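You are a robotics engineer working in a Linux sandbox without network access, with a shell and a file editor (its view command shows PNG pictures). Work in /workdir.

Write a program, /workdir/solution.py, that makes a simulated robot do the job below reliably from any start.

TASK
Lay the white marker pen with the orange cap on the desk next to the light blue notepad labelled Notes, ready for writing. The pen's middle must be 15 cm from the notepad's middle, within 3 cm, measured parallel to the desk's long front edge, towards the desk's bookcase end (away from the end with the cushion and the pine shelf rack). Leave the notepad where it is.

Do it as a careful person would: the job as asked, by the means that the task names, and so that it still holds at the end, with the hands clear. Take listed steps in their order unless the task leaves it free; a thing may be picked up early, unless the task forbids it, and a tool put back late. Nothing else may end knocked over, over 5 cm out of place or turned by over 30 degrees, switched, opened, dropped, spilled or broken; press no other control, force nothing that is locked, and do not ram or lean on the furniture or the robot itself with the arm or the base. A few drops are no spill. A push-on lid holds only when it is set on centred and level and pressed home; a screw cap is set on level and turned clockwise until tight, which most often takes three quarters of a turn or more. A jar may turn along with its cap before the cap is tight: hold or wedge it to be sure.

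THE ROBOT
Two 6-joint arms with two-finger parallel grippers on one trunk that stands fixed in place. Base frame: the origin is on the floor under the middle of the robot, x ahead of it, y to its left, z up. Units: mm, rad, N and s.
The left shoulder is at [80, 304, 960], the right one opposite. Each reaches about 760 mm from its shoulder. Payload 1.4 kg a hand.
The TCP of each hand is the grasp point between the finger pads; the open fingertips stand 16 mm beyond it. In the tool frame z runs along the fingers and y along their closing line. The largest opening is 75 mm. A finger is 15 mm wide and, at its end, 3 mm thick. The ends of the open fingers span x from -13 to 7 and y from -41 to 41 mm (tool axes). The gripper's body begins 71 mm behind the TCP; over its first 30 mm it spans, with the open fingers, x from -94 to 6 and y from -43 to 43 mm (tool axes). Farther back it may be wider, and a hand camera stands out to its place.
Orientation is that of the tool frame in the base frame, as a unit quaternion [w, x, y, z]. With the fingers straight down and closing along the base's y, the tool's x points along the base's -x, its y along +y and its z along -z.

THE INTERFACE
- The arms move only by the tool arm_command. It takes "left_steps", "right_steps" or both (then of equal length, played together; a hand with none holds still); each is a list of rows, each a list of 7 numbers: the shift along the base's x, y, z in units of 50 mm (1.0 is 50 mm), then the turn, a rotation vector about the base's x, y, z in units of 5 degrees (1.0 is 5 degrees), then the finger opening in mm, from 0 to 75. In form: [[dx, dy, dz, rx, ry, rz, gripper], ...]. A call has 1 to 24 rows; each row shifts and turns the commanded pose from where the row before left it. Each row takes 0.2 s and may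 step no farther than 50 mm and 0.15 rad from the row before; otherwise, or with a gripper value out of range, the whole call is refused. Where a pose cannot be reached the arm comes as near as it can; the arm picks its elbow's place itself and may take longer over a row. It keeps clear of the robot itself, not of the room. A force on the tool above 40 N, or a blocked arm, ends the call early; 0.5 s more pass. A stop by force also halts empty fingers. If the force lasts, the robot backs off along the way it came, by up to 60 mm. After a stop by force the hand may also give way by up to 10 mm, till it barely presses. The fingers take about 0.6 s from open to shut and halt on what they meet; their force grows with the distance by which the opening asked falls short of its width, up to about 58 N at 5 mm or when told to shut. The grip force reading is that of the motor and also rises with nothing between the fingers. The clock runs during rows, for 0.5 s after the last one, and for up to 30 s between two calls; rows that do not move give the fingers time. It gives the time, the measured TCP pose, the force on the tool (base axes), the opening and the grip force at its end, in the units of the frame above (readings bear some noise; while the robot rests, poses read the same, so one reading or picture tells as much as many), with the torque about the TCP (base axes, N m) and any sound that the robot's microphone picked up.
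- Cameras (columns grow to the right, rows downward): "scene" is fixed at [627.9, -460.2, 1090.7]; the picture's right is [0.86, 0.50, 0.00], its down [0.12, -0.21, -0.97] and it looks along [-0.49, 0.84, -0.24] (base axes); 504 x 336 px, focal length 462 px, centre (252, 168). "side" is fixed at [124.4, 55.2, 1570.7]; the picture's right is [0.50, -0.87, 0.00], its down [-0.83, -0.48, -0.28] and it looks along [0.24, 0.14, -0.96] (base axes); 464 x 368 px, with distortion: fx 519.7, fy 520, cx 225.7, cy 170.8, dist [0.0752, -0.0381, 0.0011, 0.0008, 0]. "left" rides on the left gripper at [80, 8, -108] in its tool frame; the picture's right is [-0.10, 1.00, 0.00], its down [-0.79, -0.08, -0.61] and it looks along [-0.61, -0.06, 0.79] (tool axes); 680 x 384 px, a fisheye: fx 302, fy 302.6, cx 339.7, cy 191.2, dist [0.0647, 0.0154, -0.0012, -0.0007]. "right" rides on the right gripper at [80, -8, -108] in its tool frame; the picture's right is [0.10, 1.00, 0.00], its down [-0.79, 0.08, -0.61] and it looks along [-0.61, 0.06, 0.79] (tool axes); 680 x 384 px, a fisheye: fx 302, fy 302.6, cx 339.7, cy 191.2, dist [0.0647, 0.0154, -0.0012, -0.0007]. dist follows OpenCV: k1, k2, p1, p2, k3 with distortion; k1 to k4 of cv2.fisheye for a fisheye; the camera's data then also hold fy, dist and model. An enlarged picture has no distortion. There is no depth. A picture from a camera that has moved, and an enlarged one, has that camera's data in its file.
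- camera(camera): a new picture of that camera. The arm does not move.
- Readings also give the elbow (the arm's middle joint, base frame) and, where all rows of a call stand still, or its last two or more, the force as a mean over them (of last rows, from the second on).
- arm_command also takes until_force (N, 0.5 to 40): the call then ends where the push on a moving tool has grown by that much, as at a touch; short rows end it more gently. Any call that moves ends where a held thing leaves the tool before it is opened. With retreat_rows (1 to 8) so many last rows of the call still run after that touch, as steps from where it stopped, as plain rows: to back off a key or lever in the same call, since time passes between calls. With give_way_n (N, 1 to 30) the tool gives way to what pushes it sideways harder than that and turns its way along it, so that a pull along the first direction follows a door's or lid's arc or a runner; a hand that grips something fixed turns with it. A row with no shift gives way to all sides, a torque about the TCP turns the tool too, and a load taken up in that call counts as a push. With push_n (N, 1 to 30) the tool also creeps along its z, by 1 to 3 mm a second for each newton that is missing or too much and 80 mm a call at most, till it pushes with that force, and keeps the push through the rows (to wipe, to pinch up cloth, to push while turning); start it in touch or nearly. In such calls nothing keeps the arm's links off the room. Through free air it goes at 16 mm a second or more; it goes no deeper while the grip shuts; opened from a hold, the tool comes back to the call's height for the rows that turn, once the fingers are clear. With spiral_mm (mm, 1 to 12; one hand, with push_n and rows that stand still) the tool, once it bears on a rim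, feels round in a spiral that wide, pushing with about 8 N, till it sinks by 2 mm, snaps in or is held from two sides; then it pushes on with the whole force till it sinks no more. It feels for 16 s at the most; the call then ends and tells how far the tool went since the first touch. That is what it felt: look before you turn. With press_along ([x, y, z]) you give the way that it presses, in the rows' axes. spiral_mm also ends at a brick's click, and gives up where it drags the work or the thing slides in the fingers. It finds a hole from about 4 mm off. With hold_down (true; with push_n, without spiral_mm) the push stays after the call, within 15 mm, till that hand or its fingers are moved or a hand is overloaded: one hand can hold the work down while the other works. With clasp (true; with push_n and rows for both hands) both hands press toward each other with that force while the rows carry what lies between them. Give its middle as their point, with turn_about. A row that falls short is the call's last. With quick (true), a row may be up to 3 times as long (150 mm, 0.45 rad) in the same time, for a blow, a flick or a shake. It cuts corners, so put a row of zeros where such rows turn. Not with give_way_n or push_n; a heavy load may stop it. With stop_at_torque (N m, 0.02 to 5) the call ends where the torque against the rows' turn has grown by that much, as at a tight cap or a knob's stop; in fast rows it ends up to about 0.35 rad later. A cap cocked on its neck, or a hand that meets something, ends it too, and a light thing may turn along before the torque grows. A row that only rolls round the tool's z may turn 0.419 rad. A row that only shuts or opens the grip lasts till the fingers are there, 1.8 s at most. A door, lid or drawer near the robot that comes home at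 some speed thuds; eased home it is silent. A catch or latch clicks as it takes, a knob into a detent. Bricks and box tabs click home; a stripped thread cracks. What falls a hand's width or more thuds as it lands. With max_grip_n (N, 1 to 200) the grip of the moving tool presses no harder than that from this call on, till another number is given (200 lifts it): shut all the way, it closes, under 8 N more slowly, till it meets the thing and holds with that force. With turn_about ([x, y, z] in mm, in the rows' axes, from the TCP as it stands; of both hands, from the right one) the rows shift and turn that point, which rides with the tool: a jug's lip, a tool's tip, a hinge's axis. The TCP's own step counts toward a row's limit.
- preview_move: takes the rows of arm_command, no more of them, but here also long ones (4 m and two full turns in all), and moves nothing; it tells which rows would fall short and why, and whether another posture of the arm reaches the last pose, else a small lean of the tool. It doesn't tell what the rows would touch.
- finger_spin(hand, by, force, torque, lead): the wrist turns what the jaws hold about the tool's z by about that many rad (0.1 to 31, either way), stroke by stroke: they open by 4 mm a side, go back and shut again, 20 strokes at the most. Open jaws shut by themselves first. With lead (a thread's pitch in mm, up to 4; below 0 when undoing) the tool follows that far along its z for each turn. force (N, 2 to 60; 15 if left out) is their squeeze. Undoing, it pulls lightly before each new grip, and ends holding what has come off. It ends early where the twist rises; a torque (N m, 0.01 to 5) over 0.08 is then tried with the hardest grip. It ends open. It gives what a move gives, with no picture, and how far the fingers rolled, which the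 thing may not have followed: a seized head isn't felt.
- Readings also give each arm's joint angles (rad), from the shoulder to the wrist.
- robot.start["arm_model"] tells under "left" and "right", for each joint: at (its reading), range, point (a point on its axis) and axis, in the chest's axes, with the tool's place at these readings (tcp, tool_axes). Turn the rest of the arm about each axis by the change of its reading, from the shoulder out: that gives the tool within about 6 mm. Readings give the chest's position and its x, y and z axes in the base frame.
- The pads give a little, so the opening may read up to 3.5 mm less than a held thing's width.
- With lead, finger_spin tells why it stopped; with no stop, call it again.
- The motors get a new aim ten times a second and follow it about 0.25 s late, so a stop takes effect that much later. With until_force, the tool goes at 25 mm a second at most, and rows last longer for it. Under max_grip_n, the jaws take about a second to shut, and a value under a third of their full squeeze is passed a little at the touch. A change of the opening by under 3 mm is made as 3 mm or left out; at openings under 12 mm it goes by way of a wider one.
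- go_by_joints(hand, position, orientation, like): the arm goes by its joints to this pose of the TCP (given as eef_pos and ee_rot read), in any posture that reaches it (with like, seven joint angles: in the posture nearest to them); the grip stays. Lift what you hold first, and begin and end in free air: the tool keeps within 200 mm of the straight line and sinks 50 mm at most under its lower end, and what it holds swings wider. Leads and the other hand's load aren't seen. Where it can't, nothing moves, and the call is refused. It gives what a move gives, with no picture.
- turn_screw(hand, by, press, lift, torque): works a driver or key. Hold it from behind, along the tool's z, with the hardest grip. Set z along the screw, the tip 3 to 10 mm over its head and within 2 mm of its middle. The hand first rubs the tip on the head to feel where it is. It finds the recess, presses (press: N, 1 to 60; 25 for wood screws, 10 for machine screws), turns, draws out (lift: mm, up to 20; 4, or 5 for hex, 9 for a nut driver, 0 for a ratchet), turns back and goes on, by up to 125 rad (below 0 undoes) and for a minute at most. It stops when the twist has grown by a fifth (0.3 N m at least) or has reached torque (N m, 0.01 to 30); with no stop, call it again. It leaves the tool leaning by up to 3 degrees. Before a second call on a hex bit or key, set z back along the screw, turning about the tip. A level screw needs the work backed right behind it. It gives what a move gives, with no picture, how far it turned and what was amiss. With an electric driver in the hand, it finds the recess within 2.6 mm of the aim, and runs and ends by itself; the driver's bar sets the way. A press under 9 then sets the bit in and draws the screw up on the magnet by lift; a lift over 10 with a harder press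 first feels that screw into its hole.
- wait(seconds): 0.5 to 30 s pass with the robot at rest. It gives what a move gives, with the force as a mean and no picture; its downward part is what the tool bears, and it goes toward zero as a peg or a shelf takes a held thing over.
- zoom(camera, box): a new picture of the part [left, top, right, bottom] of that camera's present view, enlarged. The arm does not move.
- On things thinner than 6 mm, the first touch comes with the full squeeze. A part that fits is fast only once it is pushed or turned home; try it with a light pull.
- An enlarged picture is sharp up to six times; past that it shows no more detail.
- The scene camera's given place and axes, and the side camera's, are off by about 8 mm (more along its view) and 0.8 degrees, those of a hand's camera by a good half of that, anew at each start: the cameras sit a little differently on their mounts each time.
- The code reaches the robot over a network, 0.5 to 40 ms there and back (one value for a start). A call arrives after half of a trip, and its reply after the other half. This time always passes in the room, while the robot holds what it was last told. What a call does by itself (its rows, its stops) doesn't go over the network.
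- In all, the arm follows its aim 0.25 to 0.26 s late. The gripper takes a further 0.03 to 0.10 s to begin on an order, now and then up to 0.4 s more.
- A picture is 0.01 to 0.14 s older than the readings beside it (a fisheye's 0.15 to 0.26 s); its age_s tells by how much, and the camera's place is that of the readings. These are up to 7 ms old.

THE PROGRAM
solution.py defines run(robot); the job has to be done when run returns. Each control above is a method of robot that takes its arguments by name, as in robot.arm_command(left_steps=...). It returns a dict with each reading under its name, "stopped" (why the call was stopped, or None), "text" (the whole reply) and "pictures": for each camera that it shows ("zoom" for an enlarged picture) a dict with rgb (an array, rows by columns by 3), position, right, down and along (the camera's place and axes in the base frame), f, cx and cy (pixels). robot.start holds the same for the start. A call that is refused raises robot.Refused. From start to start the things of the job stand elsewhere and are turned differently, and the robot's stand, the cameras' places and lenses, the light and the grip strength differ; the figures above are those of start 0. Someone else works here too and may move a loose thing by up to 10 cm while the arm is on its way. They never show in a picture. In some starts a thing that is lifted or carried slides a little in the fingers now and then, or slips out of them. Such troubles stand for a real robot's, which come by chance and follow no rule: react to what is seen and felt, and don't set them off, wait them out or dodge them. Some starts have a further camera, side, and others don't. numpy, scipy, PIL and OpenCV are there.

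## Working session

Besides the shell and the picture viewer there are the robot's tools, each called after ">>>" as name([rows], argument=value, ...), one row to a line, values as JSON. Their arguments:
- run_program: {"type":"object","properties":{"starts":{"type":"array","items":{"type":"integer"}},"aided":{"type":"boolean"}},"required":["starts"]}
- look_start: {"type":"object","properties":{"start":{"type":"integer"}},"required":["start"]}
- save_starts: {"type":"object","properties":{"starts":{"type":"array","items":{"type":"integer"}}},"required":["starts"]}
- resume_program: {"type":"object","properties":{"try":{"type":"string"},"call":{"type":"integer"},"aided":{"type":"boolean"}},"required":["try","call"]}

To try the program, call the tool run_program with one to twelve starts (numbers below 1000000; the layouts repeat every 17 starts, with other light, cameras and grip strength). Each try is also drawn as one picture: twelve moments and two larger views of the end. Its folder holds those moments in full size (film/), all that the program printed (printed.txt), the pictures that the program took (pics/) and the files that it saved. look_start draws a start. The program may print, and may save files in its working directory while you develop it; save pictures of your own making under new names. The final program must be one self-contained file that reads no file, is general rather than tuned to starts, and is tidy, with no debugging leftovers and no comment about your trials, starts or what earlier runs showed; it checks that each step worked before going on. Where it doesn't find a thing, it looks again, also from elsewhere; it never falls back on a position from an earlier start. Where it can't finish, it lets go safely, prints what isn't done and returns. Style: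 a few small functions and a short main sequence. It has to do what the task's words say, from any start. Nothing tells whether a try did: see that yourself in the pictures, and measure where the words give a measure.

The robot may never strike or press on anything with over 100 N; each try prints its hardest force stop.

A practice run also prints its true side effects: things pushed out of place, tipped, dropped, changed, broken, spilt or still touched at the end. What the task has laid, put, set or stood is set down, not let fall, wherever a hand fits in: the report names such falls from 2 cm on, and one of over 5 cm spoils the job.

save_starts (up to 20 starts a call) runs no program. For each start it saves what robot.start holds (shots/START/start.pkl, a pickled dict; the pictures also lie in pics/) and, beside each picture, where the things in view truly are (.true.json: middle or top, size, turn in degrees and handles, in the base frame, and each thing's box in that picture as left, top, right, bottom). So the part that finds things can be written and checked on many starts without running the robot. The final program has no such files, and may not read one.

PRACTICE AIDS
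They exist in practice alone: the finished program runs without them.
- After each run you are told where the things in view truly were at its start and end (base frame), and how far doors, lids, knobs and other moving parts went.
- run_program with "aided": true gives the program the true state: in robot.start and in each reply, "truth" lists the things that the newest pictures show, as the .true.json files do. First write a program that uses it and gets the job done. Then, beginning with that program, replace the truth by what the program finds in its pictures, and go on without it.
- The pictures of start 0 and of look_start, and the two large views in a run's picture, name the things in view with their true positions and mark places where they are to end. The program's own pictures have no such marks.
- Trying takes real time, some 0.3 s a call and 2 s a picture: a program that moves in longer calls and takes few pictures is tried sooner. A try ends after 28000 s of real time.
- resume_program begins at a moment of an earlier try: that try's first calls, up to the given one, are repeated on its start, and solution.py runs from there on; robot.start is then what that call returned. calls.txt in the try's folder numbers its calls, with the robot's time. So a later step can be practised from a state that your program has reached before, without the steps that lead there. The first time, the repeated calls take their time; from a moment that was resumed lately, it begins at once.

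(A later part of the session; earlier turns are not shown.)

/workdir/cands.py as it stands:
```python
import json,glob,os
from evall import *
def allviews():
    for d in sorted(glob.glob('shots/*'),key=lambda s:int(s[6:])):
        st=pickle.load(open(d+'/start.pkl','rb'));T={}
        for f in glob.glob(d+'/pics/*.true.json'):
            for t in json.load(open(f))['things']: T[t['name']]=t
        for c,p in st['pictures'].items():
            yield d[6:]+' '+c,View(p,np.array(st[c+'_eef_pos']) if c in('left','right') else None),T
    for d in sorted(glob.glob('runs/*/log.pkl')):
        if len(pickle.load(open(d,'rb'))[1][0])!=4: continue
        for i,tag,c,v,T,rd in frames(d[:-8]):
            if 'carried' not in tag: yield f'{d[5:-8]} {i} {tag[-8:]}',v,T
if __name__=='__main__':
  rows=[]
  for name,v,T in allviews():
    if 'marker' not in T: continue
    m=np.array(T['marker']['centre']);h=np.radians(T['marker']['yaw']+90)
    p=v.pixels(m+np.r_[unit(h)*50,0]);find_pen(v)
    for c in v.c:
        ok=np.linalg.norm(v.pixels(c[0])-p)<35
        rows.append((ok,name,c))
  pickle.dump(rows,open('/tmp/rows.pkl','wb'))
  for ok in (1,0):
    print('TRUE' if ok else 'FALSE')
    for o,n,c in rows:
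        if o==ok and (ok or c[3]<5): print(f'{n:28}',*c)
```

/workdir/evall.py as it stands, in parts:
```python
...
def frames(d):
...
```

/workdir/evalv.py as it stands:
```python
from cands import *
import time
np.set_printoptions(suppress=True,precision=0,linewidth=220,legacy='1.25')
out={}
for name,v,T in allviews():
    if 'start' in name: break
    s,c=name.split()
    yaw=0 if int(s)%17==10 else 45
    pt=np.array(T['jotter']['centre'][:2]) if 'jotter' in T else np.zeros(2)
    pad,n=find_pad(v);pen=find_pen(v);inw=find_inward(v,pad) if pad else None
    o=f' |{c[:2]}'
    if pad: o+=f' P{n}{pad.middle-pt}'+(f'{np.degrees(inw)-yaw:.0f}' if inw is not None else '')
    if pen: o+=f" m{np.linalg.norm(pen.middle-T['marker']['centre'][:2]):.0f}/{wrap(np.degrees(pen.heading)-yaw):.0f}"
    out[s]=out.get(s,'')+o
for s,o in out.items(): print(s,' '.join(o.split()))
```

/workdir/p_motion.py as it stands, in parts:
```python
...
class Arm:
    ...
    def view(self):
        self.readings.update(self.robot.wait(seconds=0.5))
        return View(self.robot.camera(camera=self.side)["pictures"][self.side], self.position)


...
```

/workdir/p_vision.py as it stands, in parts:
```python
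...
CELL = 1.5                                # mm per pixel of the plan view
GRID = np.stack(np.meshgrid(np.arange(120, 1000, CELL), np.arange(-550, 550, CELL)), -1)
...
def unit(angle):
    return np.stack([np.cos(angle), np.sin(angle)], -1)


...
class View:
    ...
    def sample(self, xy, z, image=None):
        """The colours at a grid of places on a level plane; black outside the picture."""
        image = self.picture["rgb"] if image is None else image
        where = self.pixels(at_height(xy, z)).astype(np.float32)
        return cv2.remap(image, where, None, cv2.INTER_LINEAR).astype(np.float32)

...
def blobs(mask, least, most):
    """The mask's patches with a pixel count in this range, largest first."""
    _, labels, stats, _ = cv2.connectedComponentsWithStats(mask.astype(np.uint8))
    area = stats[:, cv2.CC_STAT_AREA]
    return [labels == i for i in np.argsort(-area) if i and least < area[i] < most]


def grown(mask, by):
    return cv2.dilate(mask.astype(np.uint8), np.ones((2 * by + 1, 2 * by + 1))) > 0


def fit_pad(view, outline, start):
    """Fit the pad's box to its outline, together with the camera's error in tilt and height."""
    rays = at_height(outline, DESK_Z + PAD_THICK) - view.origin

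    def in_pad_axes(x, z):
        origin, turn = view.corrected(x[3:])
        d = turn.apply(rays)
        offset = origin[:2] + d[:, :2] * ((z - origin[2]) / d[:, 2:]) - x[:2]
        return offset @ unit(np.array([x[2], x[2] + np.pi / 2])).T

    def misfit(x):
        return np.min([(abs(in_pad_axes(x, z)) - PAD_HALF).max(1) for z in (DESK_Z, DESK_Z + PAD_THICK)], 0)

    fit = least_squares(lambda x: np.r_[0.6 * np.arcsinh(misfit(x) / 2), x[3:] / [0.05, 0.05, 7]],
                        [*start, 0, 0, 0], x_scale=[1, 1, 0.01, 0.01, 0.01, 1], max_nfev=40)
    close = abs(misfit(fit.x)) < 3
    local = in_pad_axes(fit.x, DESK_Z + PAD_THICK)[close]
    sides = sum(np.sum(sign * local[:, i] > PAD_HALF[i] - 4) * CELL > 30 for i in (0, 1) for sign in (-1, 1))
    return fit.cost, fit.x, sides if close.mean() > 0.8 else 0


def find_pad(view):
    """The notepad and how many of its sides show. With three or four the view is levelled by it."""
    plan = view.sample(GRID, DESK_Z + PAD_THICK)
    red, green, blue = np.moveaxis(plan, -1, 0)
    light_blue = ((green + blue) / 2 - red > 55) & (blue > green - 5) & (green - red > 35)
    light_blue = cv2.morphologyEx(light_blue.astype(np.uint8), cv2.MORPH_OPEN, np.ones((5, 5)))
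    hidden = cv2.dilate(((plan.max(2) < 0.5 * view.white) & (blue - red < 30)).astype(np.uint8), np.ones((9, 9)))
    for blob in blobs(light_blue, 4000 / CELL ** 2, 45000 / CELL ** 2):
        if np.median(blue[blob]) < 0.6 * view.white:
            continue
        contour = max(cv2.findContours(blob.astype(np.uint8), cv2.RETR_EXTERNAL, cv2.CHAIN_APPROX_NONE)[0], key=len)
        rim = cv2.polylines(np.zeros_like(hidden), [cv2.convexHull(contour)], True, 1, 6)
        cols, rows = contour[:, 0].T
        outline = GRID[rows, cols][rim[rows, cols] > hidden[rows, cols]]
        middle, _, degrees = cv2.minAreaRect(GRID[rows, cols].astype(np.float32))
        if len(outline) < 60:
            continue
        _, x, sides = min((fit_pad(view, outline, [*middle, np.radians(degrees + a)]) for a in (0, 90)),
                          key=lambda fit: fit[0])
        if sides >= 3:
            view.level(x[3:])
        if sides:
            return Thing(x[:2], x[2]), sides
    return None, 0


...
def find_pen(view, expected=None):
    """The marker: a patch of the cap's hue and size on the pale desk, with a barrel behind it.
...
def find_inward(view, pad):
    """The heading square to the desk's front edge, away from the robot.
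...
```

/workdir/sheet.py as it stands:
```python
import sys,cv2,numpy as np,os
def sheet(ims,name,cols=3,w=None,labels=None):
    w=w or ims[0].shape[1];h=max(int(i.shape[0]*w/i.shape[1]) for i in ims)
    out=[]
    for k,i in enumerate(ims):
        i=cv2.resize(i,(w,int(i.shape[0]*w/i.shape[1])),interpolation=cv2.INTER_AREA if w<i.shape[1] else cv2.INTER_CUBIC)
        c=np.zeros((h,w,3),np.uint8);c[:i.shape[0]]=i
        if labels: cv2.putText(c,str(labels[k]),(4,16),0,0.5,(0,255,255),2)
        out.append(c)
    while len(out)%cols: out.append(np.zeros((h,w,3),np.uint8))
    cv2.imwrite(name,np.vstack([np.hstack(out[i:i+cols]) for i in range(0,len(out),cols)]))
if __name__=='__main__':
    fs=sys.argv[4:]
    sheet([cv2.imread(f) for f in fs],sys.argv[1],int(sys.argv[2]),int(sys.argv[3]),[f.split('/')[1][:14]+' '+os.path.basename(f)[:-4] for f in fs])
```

View /workdir/view/a.png

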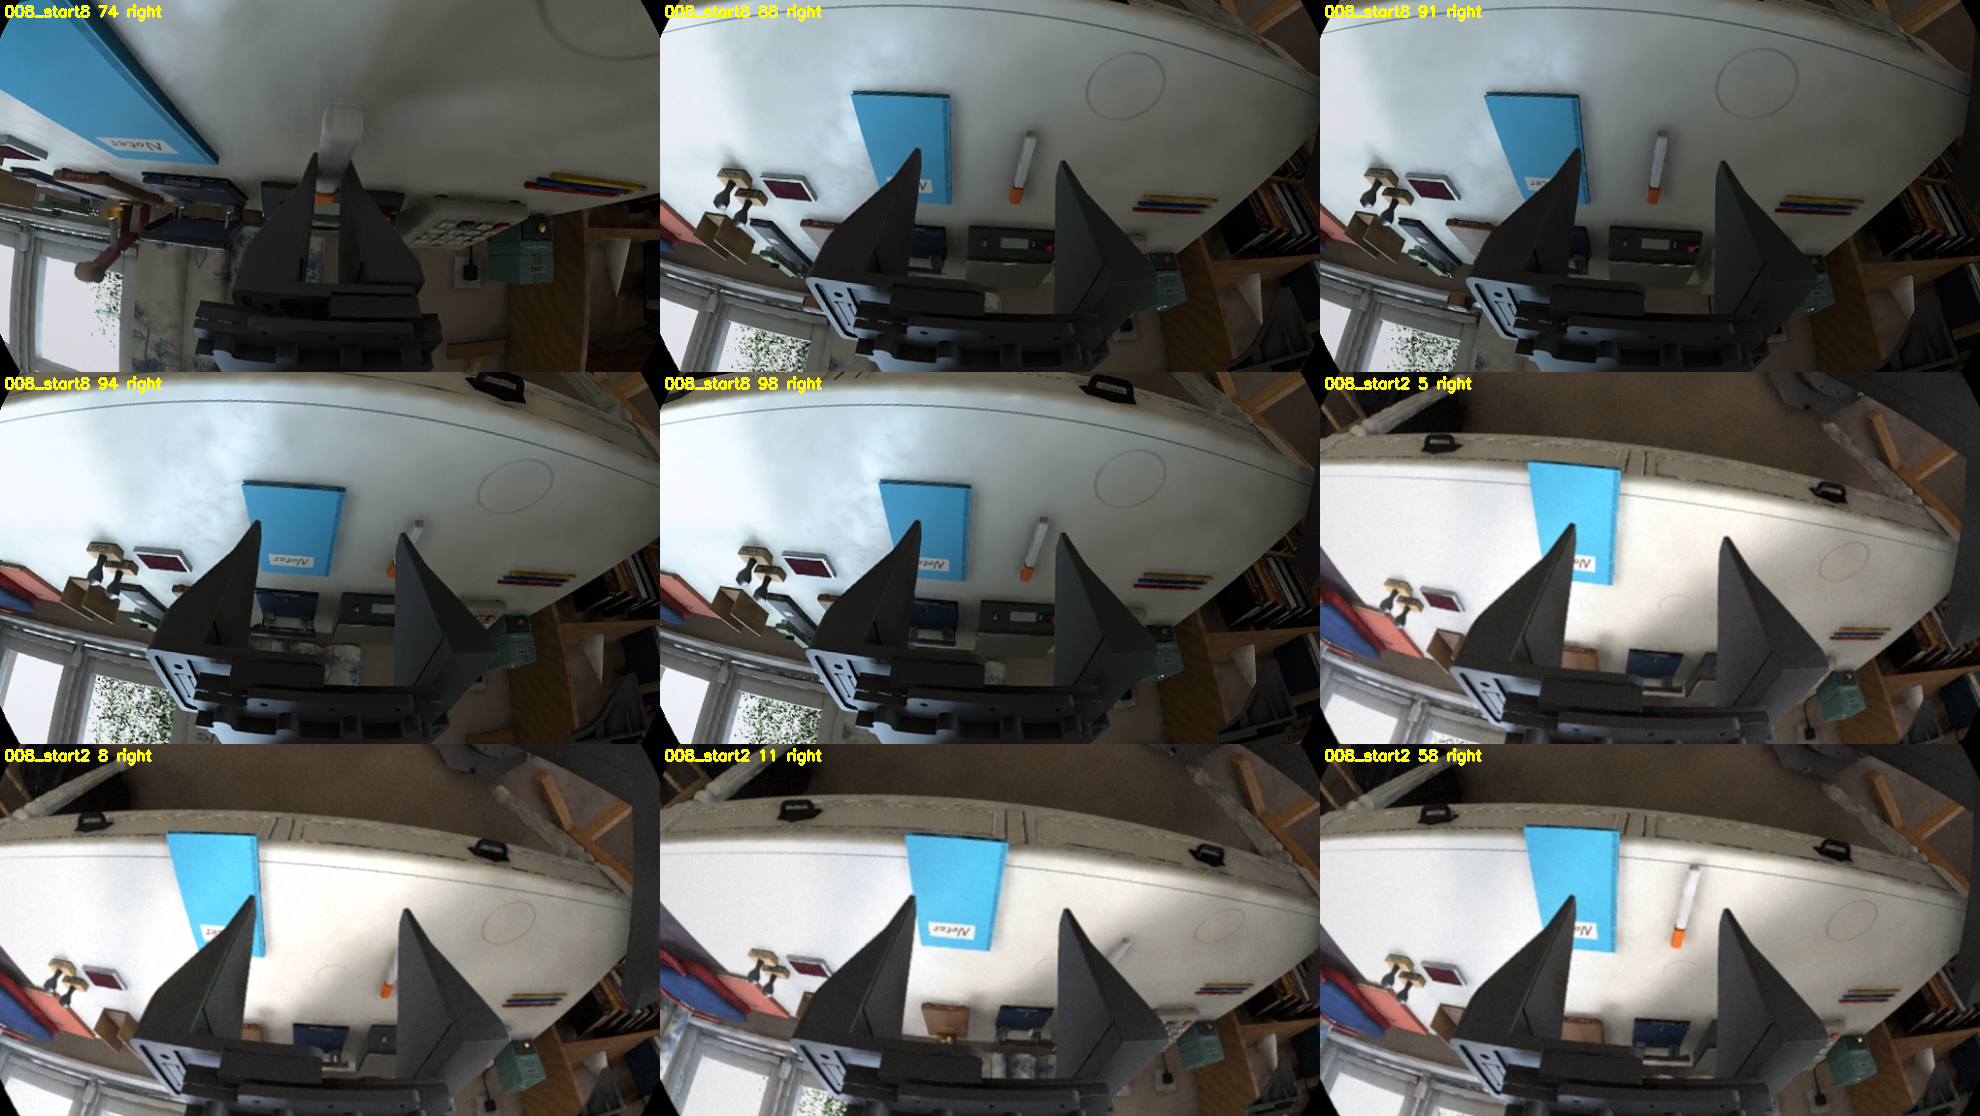

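```bash
cd /workdir && cat > showpad.py <<'E'
from evall import *
import p_vision
from sheet import sheet
ims=[];lab=[]
orig=p_vision.fit_pad
got={}
def spy(view,outline,start):
    got['o']=outline;r=orig(view,outline,start);return r
p_vision.fit_pad=spy
for a in sys.argv[1:]:
    d,ids=a.split(':');ids=[int(x)-1 for x in ids.split(',')]
    for i,tag,c,v,T,rd in frames('runs/'+d):
        if i in ids:
            plan=v.sample(GRID,768).astype(np.uint8)[...,::-1].copy();pad,n=find_pad(v)
            o=((got['o']-GRID[0,0])/CELL).round().astype(int);plan[o[:,1],o[:,0]]=(0,0,255)
            m=((np.array(T['jotter']['centre'][:2])-GRID[0,0])/CELL).astype(int)
            ims.append(np.ascontiguousarray(plan[m[1]-110:m[1]+110,m[0]-110:m[0]+110]));lab.append(f'{d} {i+1} n{n} w{v.white:.0f}')
sheet(ims,'view/a.png',4,440,lab)
E
python showpad.py 008_start8:74,88,91,94,98 008_start2:5,8,11
```

```text
(no output)
```

View /workdir/view/a.png

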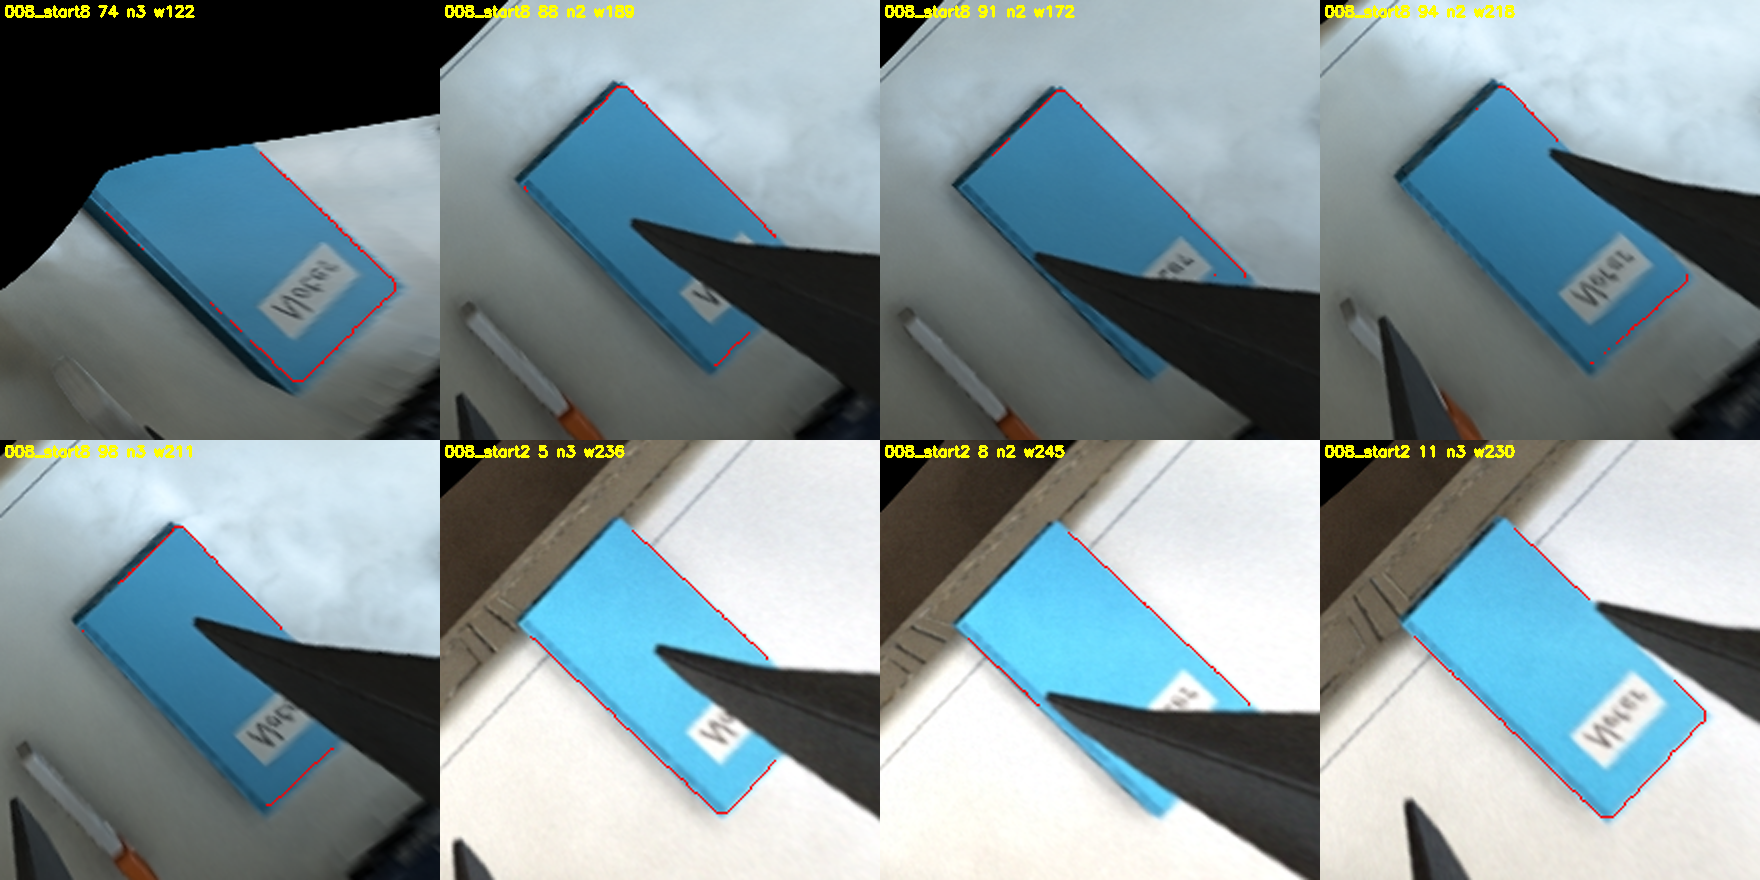

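```bash
cd /workdir && cat > evalq.py <<'E'
from cands import *
import collections
np.set_printoptions(suppress=True,precision=0,linewidth=220,legacy='1.25')
def views():
    for d in sorted(glob.glob('runs/*/log.pkl')):
        if d<'runs/006': continue
        for i,tag,c,v,T,rd in frames(d[:-8]):
            k='overview' if 'overview' in tag or 'survey>look_at' in tag else 'carried' if 'carried' in tag or 'lay_down' in tag else None
            if k and 'jotter' in T: yield k,f'{d[5:-8]} {i+1}',v,T
R=collections.defaultdict(list)
for k,name,v,T in views():
    yaw=T['marker']['yaw']*0+(0 if abs(T['jotter']['yaw']+90)<20 else 45);Rm=unit(np.radians([yaw,yaw+90]))
    pt=np.array(T['jotter']['centre'][:2]);mt=np.array(T['marker']['centre'][:2])
    pad,n=find_pad(v);o=f'{name} n{n}'
    if pad: o+=f' {Rm@(pad.middle-pt)}'
    if k=='overview' and pad:
        pen=find_pen(v);inw=find_inward(v,pad)
        o+=f' e{np.degrees(inw)-yaw:.1f}' if inw is not None else ' NOEDGE'
        if pen and inw is not None: o+=f" REL {unit(np.array([inw,inw+np.pi/2]))@(pen.middle-pad.middle)-Rm@(mt-pt)}"
    R[k].append(' '.join(o.split()))
for k in R:
    print(k)
    for i in range(0,len(R[k]),2): print('  ',' | '.join(x.ljust(62) for x in R[k][i:i+2]))
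E
python - <<'E'
s=open('/workdir/p_vision.py').read()
a=s.index('    light_blue = ((green + blue) / 2');b=s.index('        contour = max(')
s=s[:a]+'''    light_blue = (blue - red > np.maximum(0.33 * blue, 22)) & (green - red > 0.5 * (blue - red)) & (blue > green - 5)
    for blob in blobs(opened(light_blue, 2), 4000 / CELL ** 2, 45000 / CELL ** 2):
        level = np.median(blue[blob])
        if level < 0.55 * view.white:
            continue
        robot_grey = (plan.max(2) < 0.45 * level) & (blue - red < 22) & (red - blue < 18)
        hidden = grown(opened(robot_grey, 3), 5)
'''+s[b:]
s=s.replace("rim = cv2.polylines(np.zeros_like(hidden), [cv2.convexHull(contour)], True, 1, 6)","rim = cv2.polylines(np.zeros(blob.shape, np.uint8), [cv2.convexHull(contour)], True, 1, 6) > 0")
s=s.replace("outline = GRID[rows, cols][rim[rows, cols] > hidden[rows, cols]]","outline = GRID[rows, cols][(rim & ~hidden)[rows, cols]]")
s=s.replace('''def fit_pad(''','''def opened(mask, by):
    return grown(~grown(~mask, by), by)


def fit_pad(''')
open('/workdir/p_vision.py','w').write(s)
E
python evalq.py; python showpad.py 008_start8:74,88,91,94,98 008_start2:5,8,11
```

```text
overview
   006_start1 9 n4 [9. 4.] e1.8 REL [-2. -0.]                     | 006_start1 20 n4 [8. 1.] e1.6 REL [-0. -1.]                   
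   006_start1 52 n4 [8. 1.] e1.7 REL [-2. -1.]                    | 006_start10 9 n4 [ 6. 16.] e4.2 REL [-2. -2.]                 
   006_start10 21 n4 [ 6. 15.] e4.0 REL [-2. -5.]                 | 006_start10 52 n4 [ 7. 15.] e3.9 REL [-1. -7.]                
   006_start3 9 n4 [ -2. -16.] e-3.7 REL [2. 2.]                  | 006_start3 43 n4 [ -4. -17.] e-4.2 REL [0. 1.]                
   006_start4 9 n3 [15. 4.] e3.1 REL [-0. 2.]                     | 006_start4 41 n4 [7. 4.] e3.2 REL [1. 1.]                     
   006_start7 9 n4 [-8. -4.] e-1.8 REL [2. 1.]                    | 006_start7 48 n4 [-10. -6.] e-2.0 REL [0. 1.]                 
   008_start12 6 n4 [ 5. -6.] e-0.9 REL [0. 1.]                   | 008_start12 37 n4 [ 4. -3.] e-1.0 REL [1. 0.]                 
   008_start2 5 n4 [ 5. -6.] e-0.9                                | 008_start2 8 n3 [10. -4.] e-1.1 REL [13. 2.]                  
   008_start2 11 n4 [ 7. -5.] e-0.8                               | 008_start2 25 n4 [ 5. -6.] e-0.1 REL [ 5. -1.]                
   008_start2 58 n4 [ 4. -6.] e-0.9 REL [0. 1.]                   | 008_start8 5 n4 [11. 1.] e0.4 REL [-2. -2.]                   
   008_start8 38 n4 [13. 4.] e0.7 REL [-1. -0.]                   | 008_start8 50 n4 [13. 6.] e0.6 REL [-1. 0.]                   
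   008_start8 88 n4 [12. 0.] e0.4 REL [-1. -0.]                   | 008_start8 91 n3 [13. 0.] e0.8 REL [-3. 1.]                   
   008_start8 94 n4 [13. 3.] e0.3                                 | 008_start8 98 n4 [12. 5.] e0.6 REL [ 0. -0.]                  
   008_start9 5 n4 [ 0. -6.] e-3.9 REL [1. 4.]                    | 008_start9 38 n4 [-1. -5.] e-3.5 REL [1. 2.]                  
carried
   006_start1 40 n3 [15. 5.]                                      | 006_start10 39 n3 [14. 10.]                                   
   006_start3 30 n4 [-5. -6.]                                     | 006_start4 27 n3 [13. -2.]                                    
   006_start7 34 n3 [-9. -4.]                                     | 008_start12 25 n3 [9. 7.]                                     
   008_start2 45 n3 [11. -4.]                                     | 008_start8 24 n3 [ 4. -7.]                                    
   008_start8 74 n3 [30. -1.]                                     | 008_start9 25 n3 [-8. -5.]                                    
```

View /workdir/view/a.png

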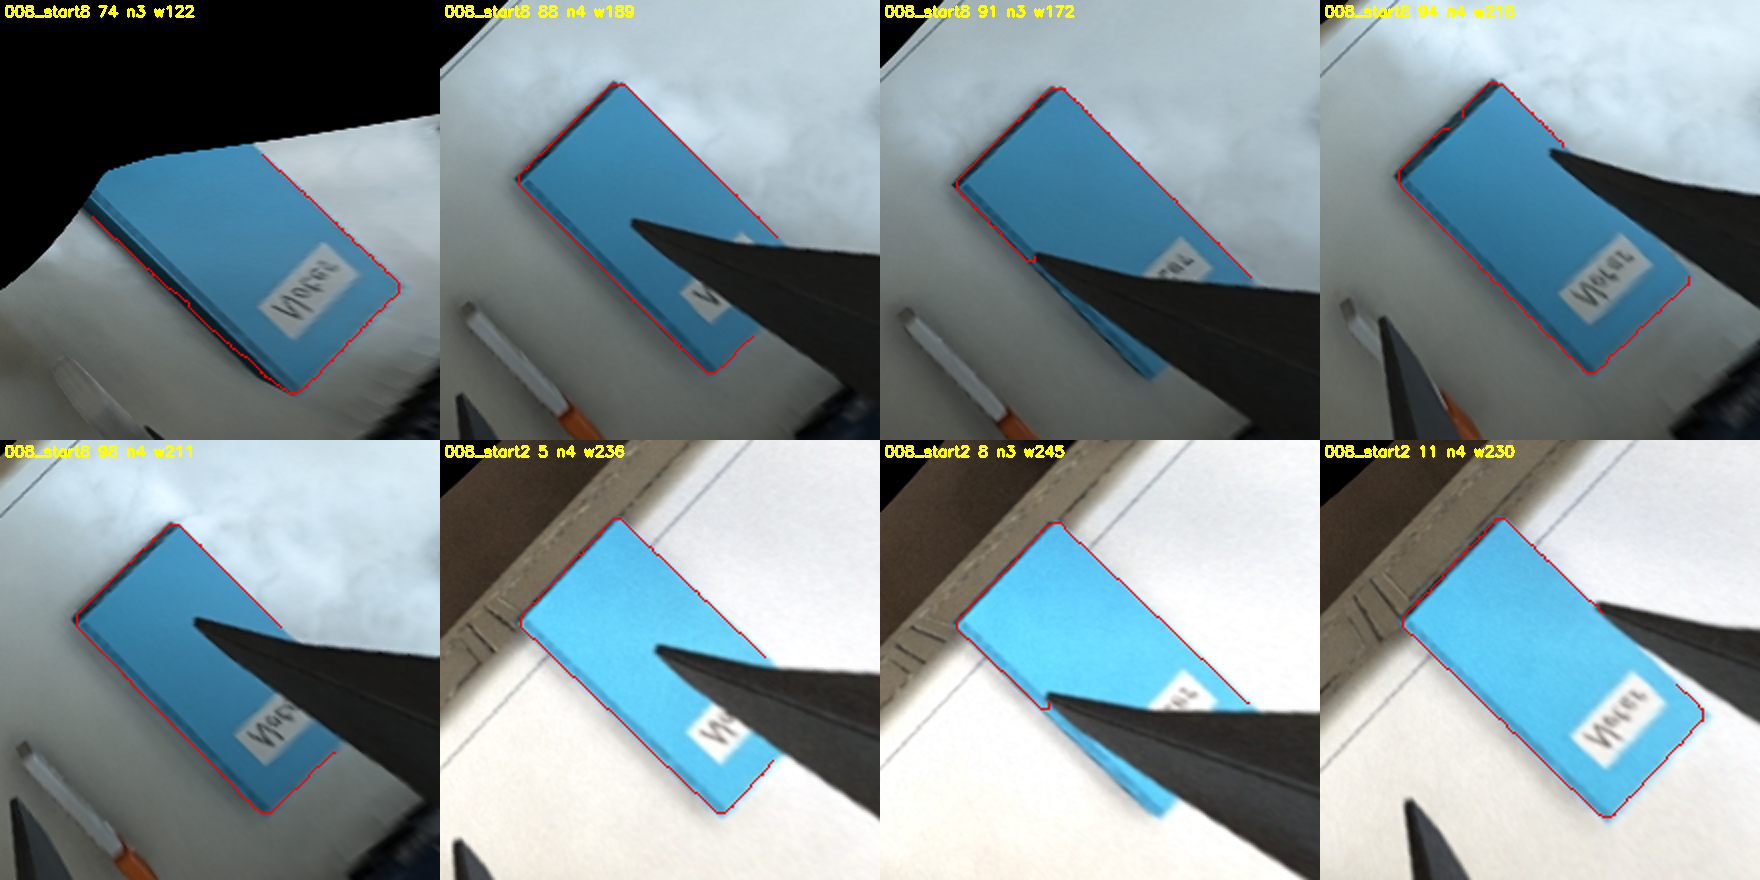

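```bash
cd /workdir && python evalv.py | sed -E 's/ m[0-9]+\/-?[0-9]+//g' ; cat p_vision.py p_motion.py p_main.py p_rec.py > solution.py
cat > score.py <<'E'
import sys,pickle,numpy as np
from p_vision import unit
for d in sys.argv[1:]:
    st,log=pickle.load(open(d+'/log.pkl','rb'));T={}
    for _,_,_,r in log:
        for t in r.get('truth',[]): T[t['name']]=t
    out=open(d+'/out.txt').read().strip().split('\n')
    o=f"{d[5:]:16} calls {len(log)} picks {sum('pick_up' in l for l in out)}"
    if 'jotter' in T:
        h=np.radians(T['white desk wing']['yaw']+90);e=unit(np.array([h,h+np.pi/2]))@(np.array(T['marker']['centre'][:2])-T['jotter']['centre'][:2])-[0,150]
        o+=f' err {e.round()}'
    print(o,[l for l in out if not l[0].isdigit()])
E
```

```text
0 |sc |ri P4[568. -26.] |le P4[555. -24.]-1 |si P2[547. -15.]-0
1 |sc P4[ 11. -25.]-1 |ri P2[18. 7.]2 |le |si P3[-2. 5.]-0
2 |sc P2[ 14. -14.]0 |ri P4[14. -8.]-0 |le P1[ 2. -14.] |si P2[ 2. -1.]1
3 |sc |ri P4[ 741. -193.]-3 |le |si P4[ 729. -165.]0
4 |sc P2[ 734. -305.]-2 |ri |le P4[ 721. -327.]-4 |si P4[ 733. -273.]-1
5 |sc |ri P3[ 33. -19.]1 |le |si P4[43. 97.]0
6 |sc P4[651. -62.]1 |ri P3[672. -82.]-2 |le P3[634. -97.]-6 |si P2[666. -79.]-0
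7 |sc P4[ 693. -198.]2 |ri P1[ 642. -112.]-4 |le |si P4[ 711. -183.]0
8 |sc |ri P2[664. 34.] |le P3[666. 19.]-1 |si P4[651. 40.]1
9 |sc |ri P4[ 9. -16.] |le P3[ -1. -14.]-1 |si P3[ 3. -2.]-0
10 |sc P4[14. -7.]1 |ri P4[ 6. 19.]4 |le P4[11. -6.]1 |si
11 |sc |ri P1[20. 6.]-4 |le P3[-22. -22.]-4 |si P2[-96. 110.]-0
12 |sc P3[ 4. 10.]1 |ri P4[16. -3.]-3 |le |si P2[ 61. -12.]-0
13 |sc |ri P4[671. -96.]-5 |le |si P4[658. -60.]-91
14 |sc |ri P4[ 719. -155.]-0 |le |si P3[ 699. -143.]-0
15 |sc |ri |le |si P4[ 688. -270.]0
16 |sc P2[10. -6.]-0 |ri P4[ 6. -4.]-1 |le P3[ -4. -12.]-0 |si
17 |sc |ri P4[-4. 5.] |le P3[-12. -12.]-1 |si P3[ 4. -11.]0
18 |sc P3[ -3. -10.]0 |ri P3[0. 7.]1 |le |si P3[10. 3.]0
19 |sc P2[ 663. -231.]0 |ri P3[ 673. -230.]-1 |le P3[ 664. -249.] |si P4[ 647. -206.]0
20 |sc P2[ 734. -237.]-0 |ri P2[ 740. -181.]-1 |le |si P4[ 728. -159.]-1
21 |sc |ri |le |si P3[ 813. -267.]-0
22 |sc |ri |le P3[ 640. -118.]-3 |si P3[623. -75.]-0
23 |sc P3[662. -72.]-1 |ri P2[683. -90.] |le P3[646. -96.]-6 |si P4[648. -49.]-2
24 |sc P4[ 699. -180.]1 |ri P1[ 730. -214.]-0 |le |si P4[ 721. -199.]0
25 |sc |ri |le P3[680. 5.]-1 |si
26 |sc P4[2. 6.]-0 |ri P4[ 0. -12.] |le P3[ 4. -7.]-1 |si
27 |sc P3[ -4. -10.]-1 |ri P4[ 5. 19.]5 |le P4[ 2. -11.]1 |si P2[-9. -0.]0
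28 |sc |ri P2[570. -89.] |le P3[ 558. -111.]-4 |si P3[573. -68.]0
29 |sc P2[ 4. -14.]0 |ri P4[10. -1.]-4 |le P3[-15. -20.]-3 |si P4[-11. 6.]0
30 |sc |ri P4[ 10. -26.] |le |si P3[-5. -0.]-0
31 |sc |ri P4[ 729. -164.]-3 |le |si P3[ 720. -146.]-0
32 |sc P3[-6. 2.]-0 |ri |le |si P3[-34. 2.]0
33 |sc |ri P4[577. -53.]-1 |le P3[578. -56.]0 |si P3[582. -53.]-0
```

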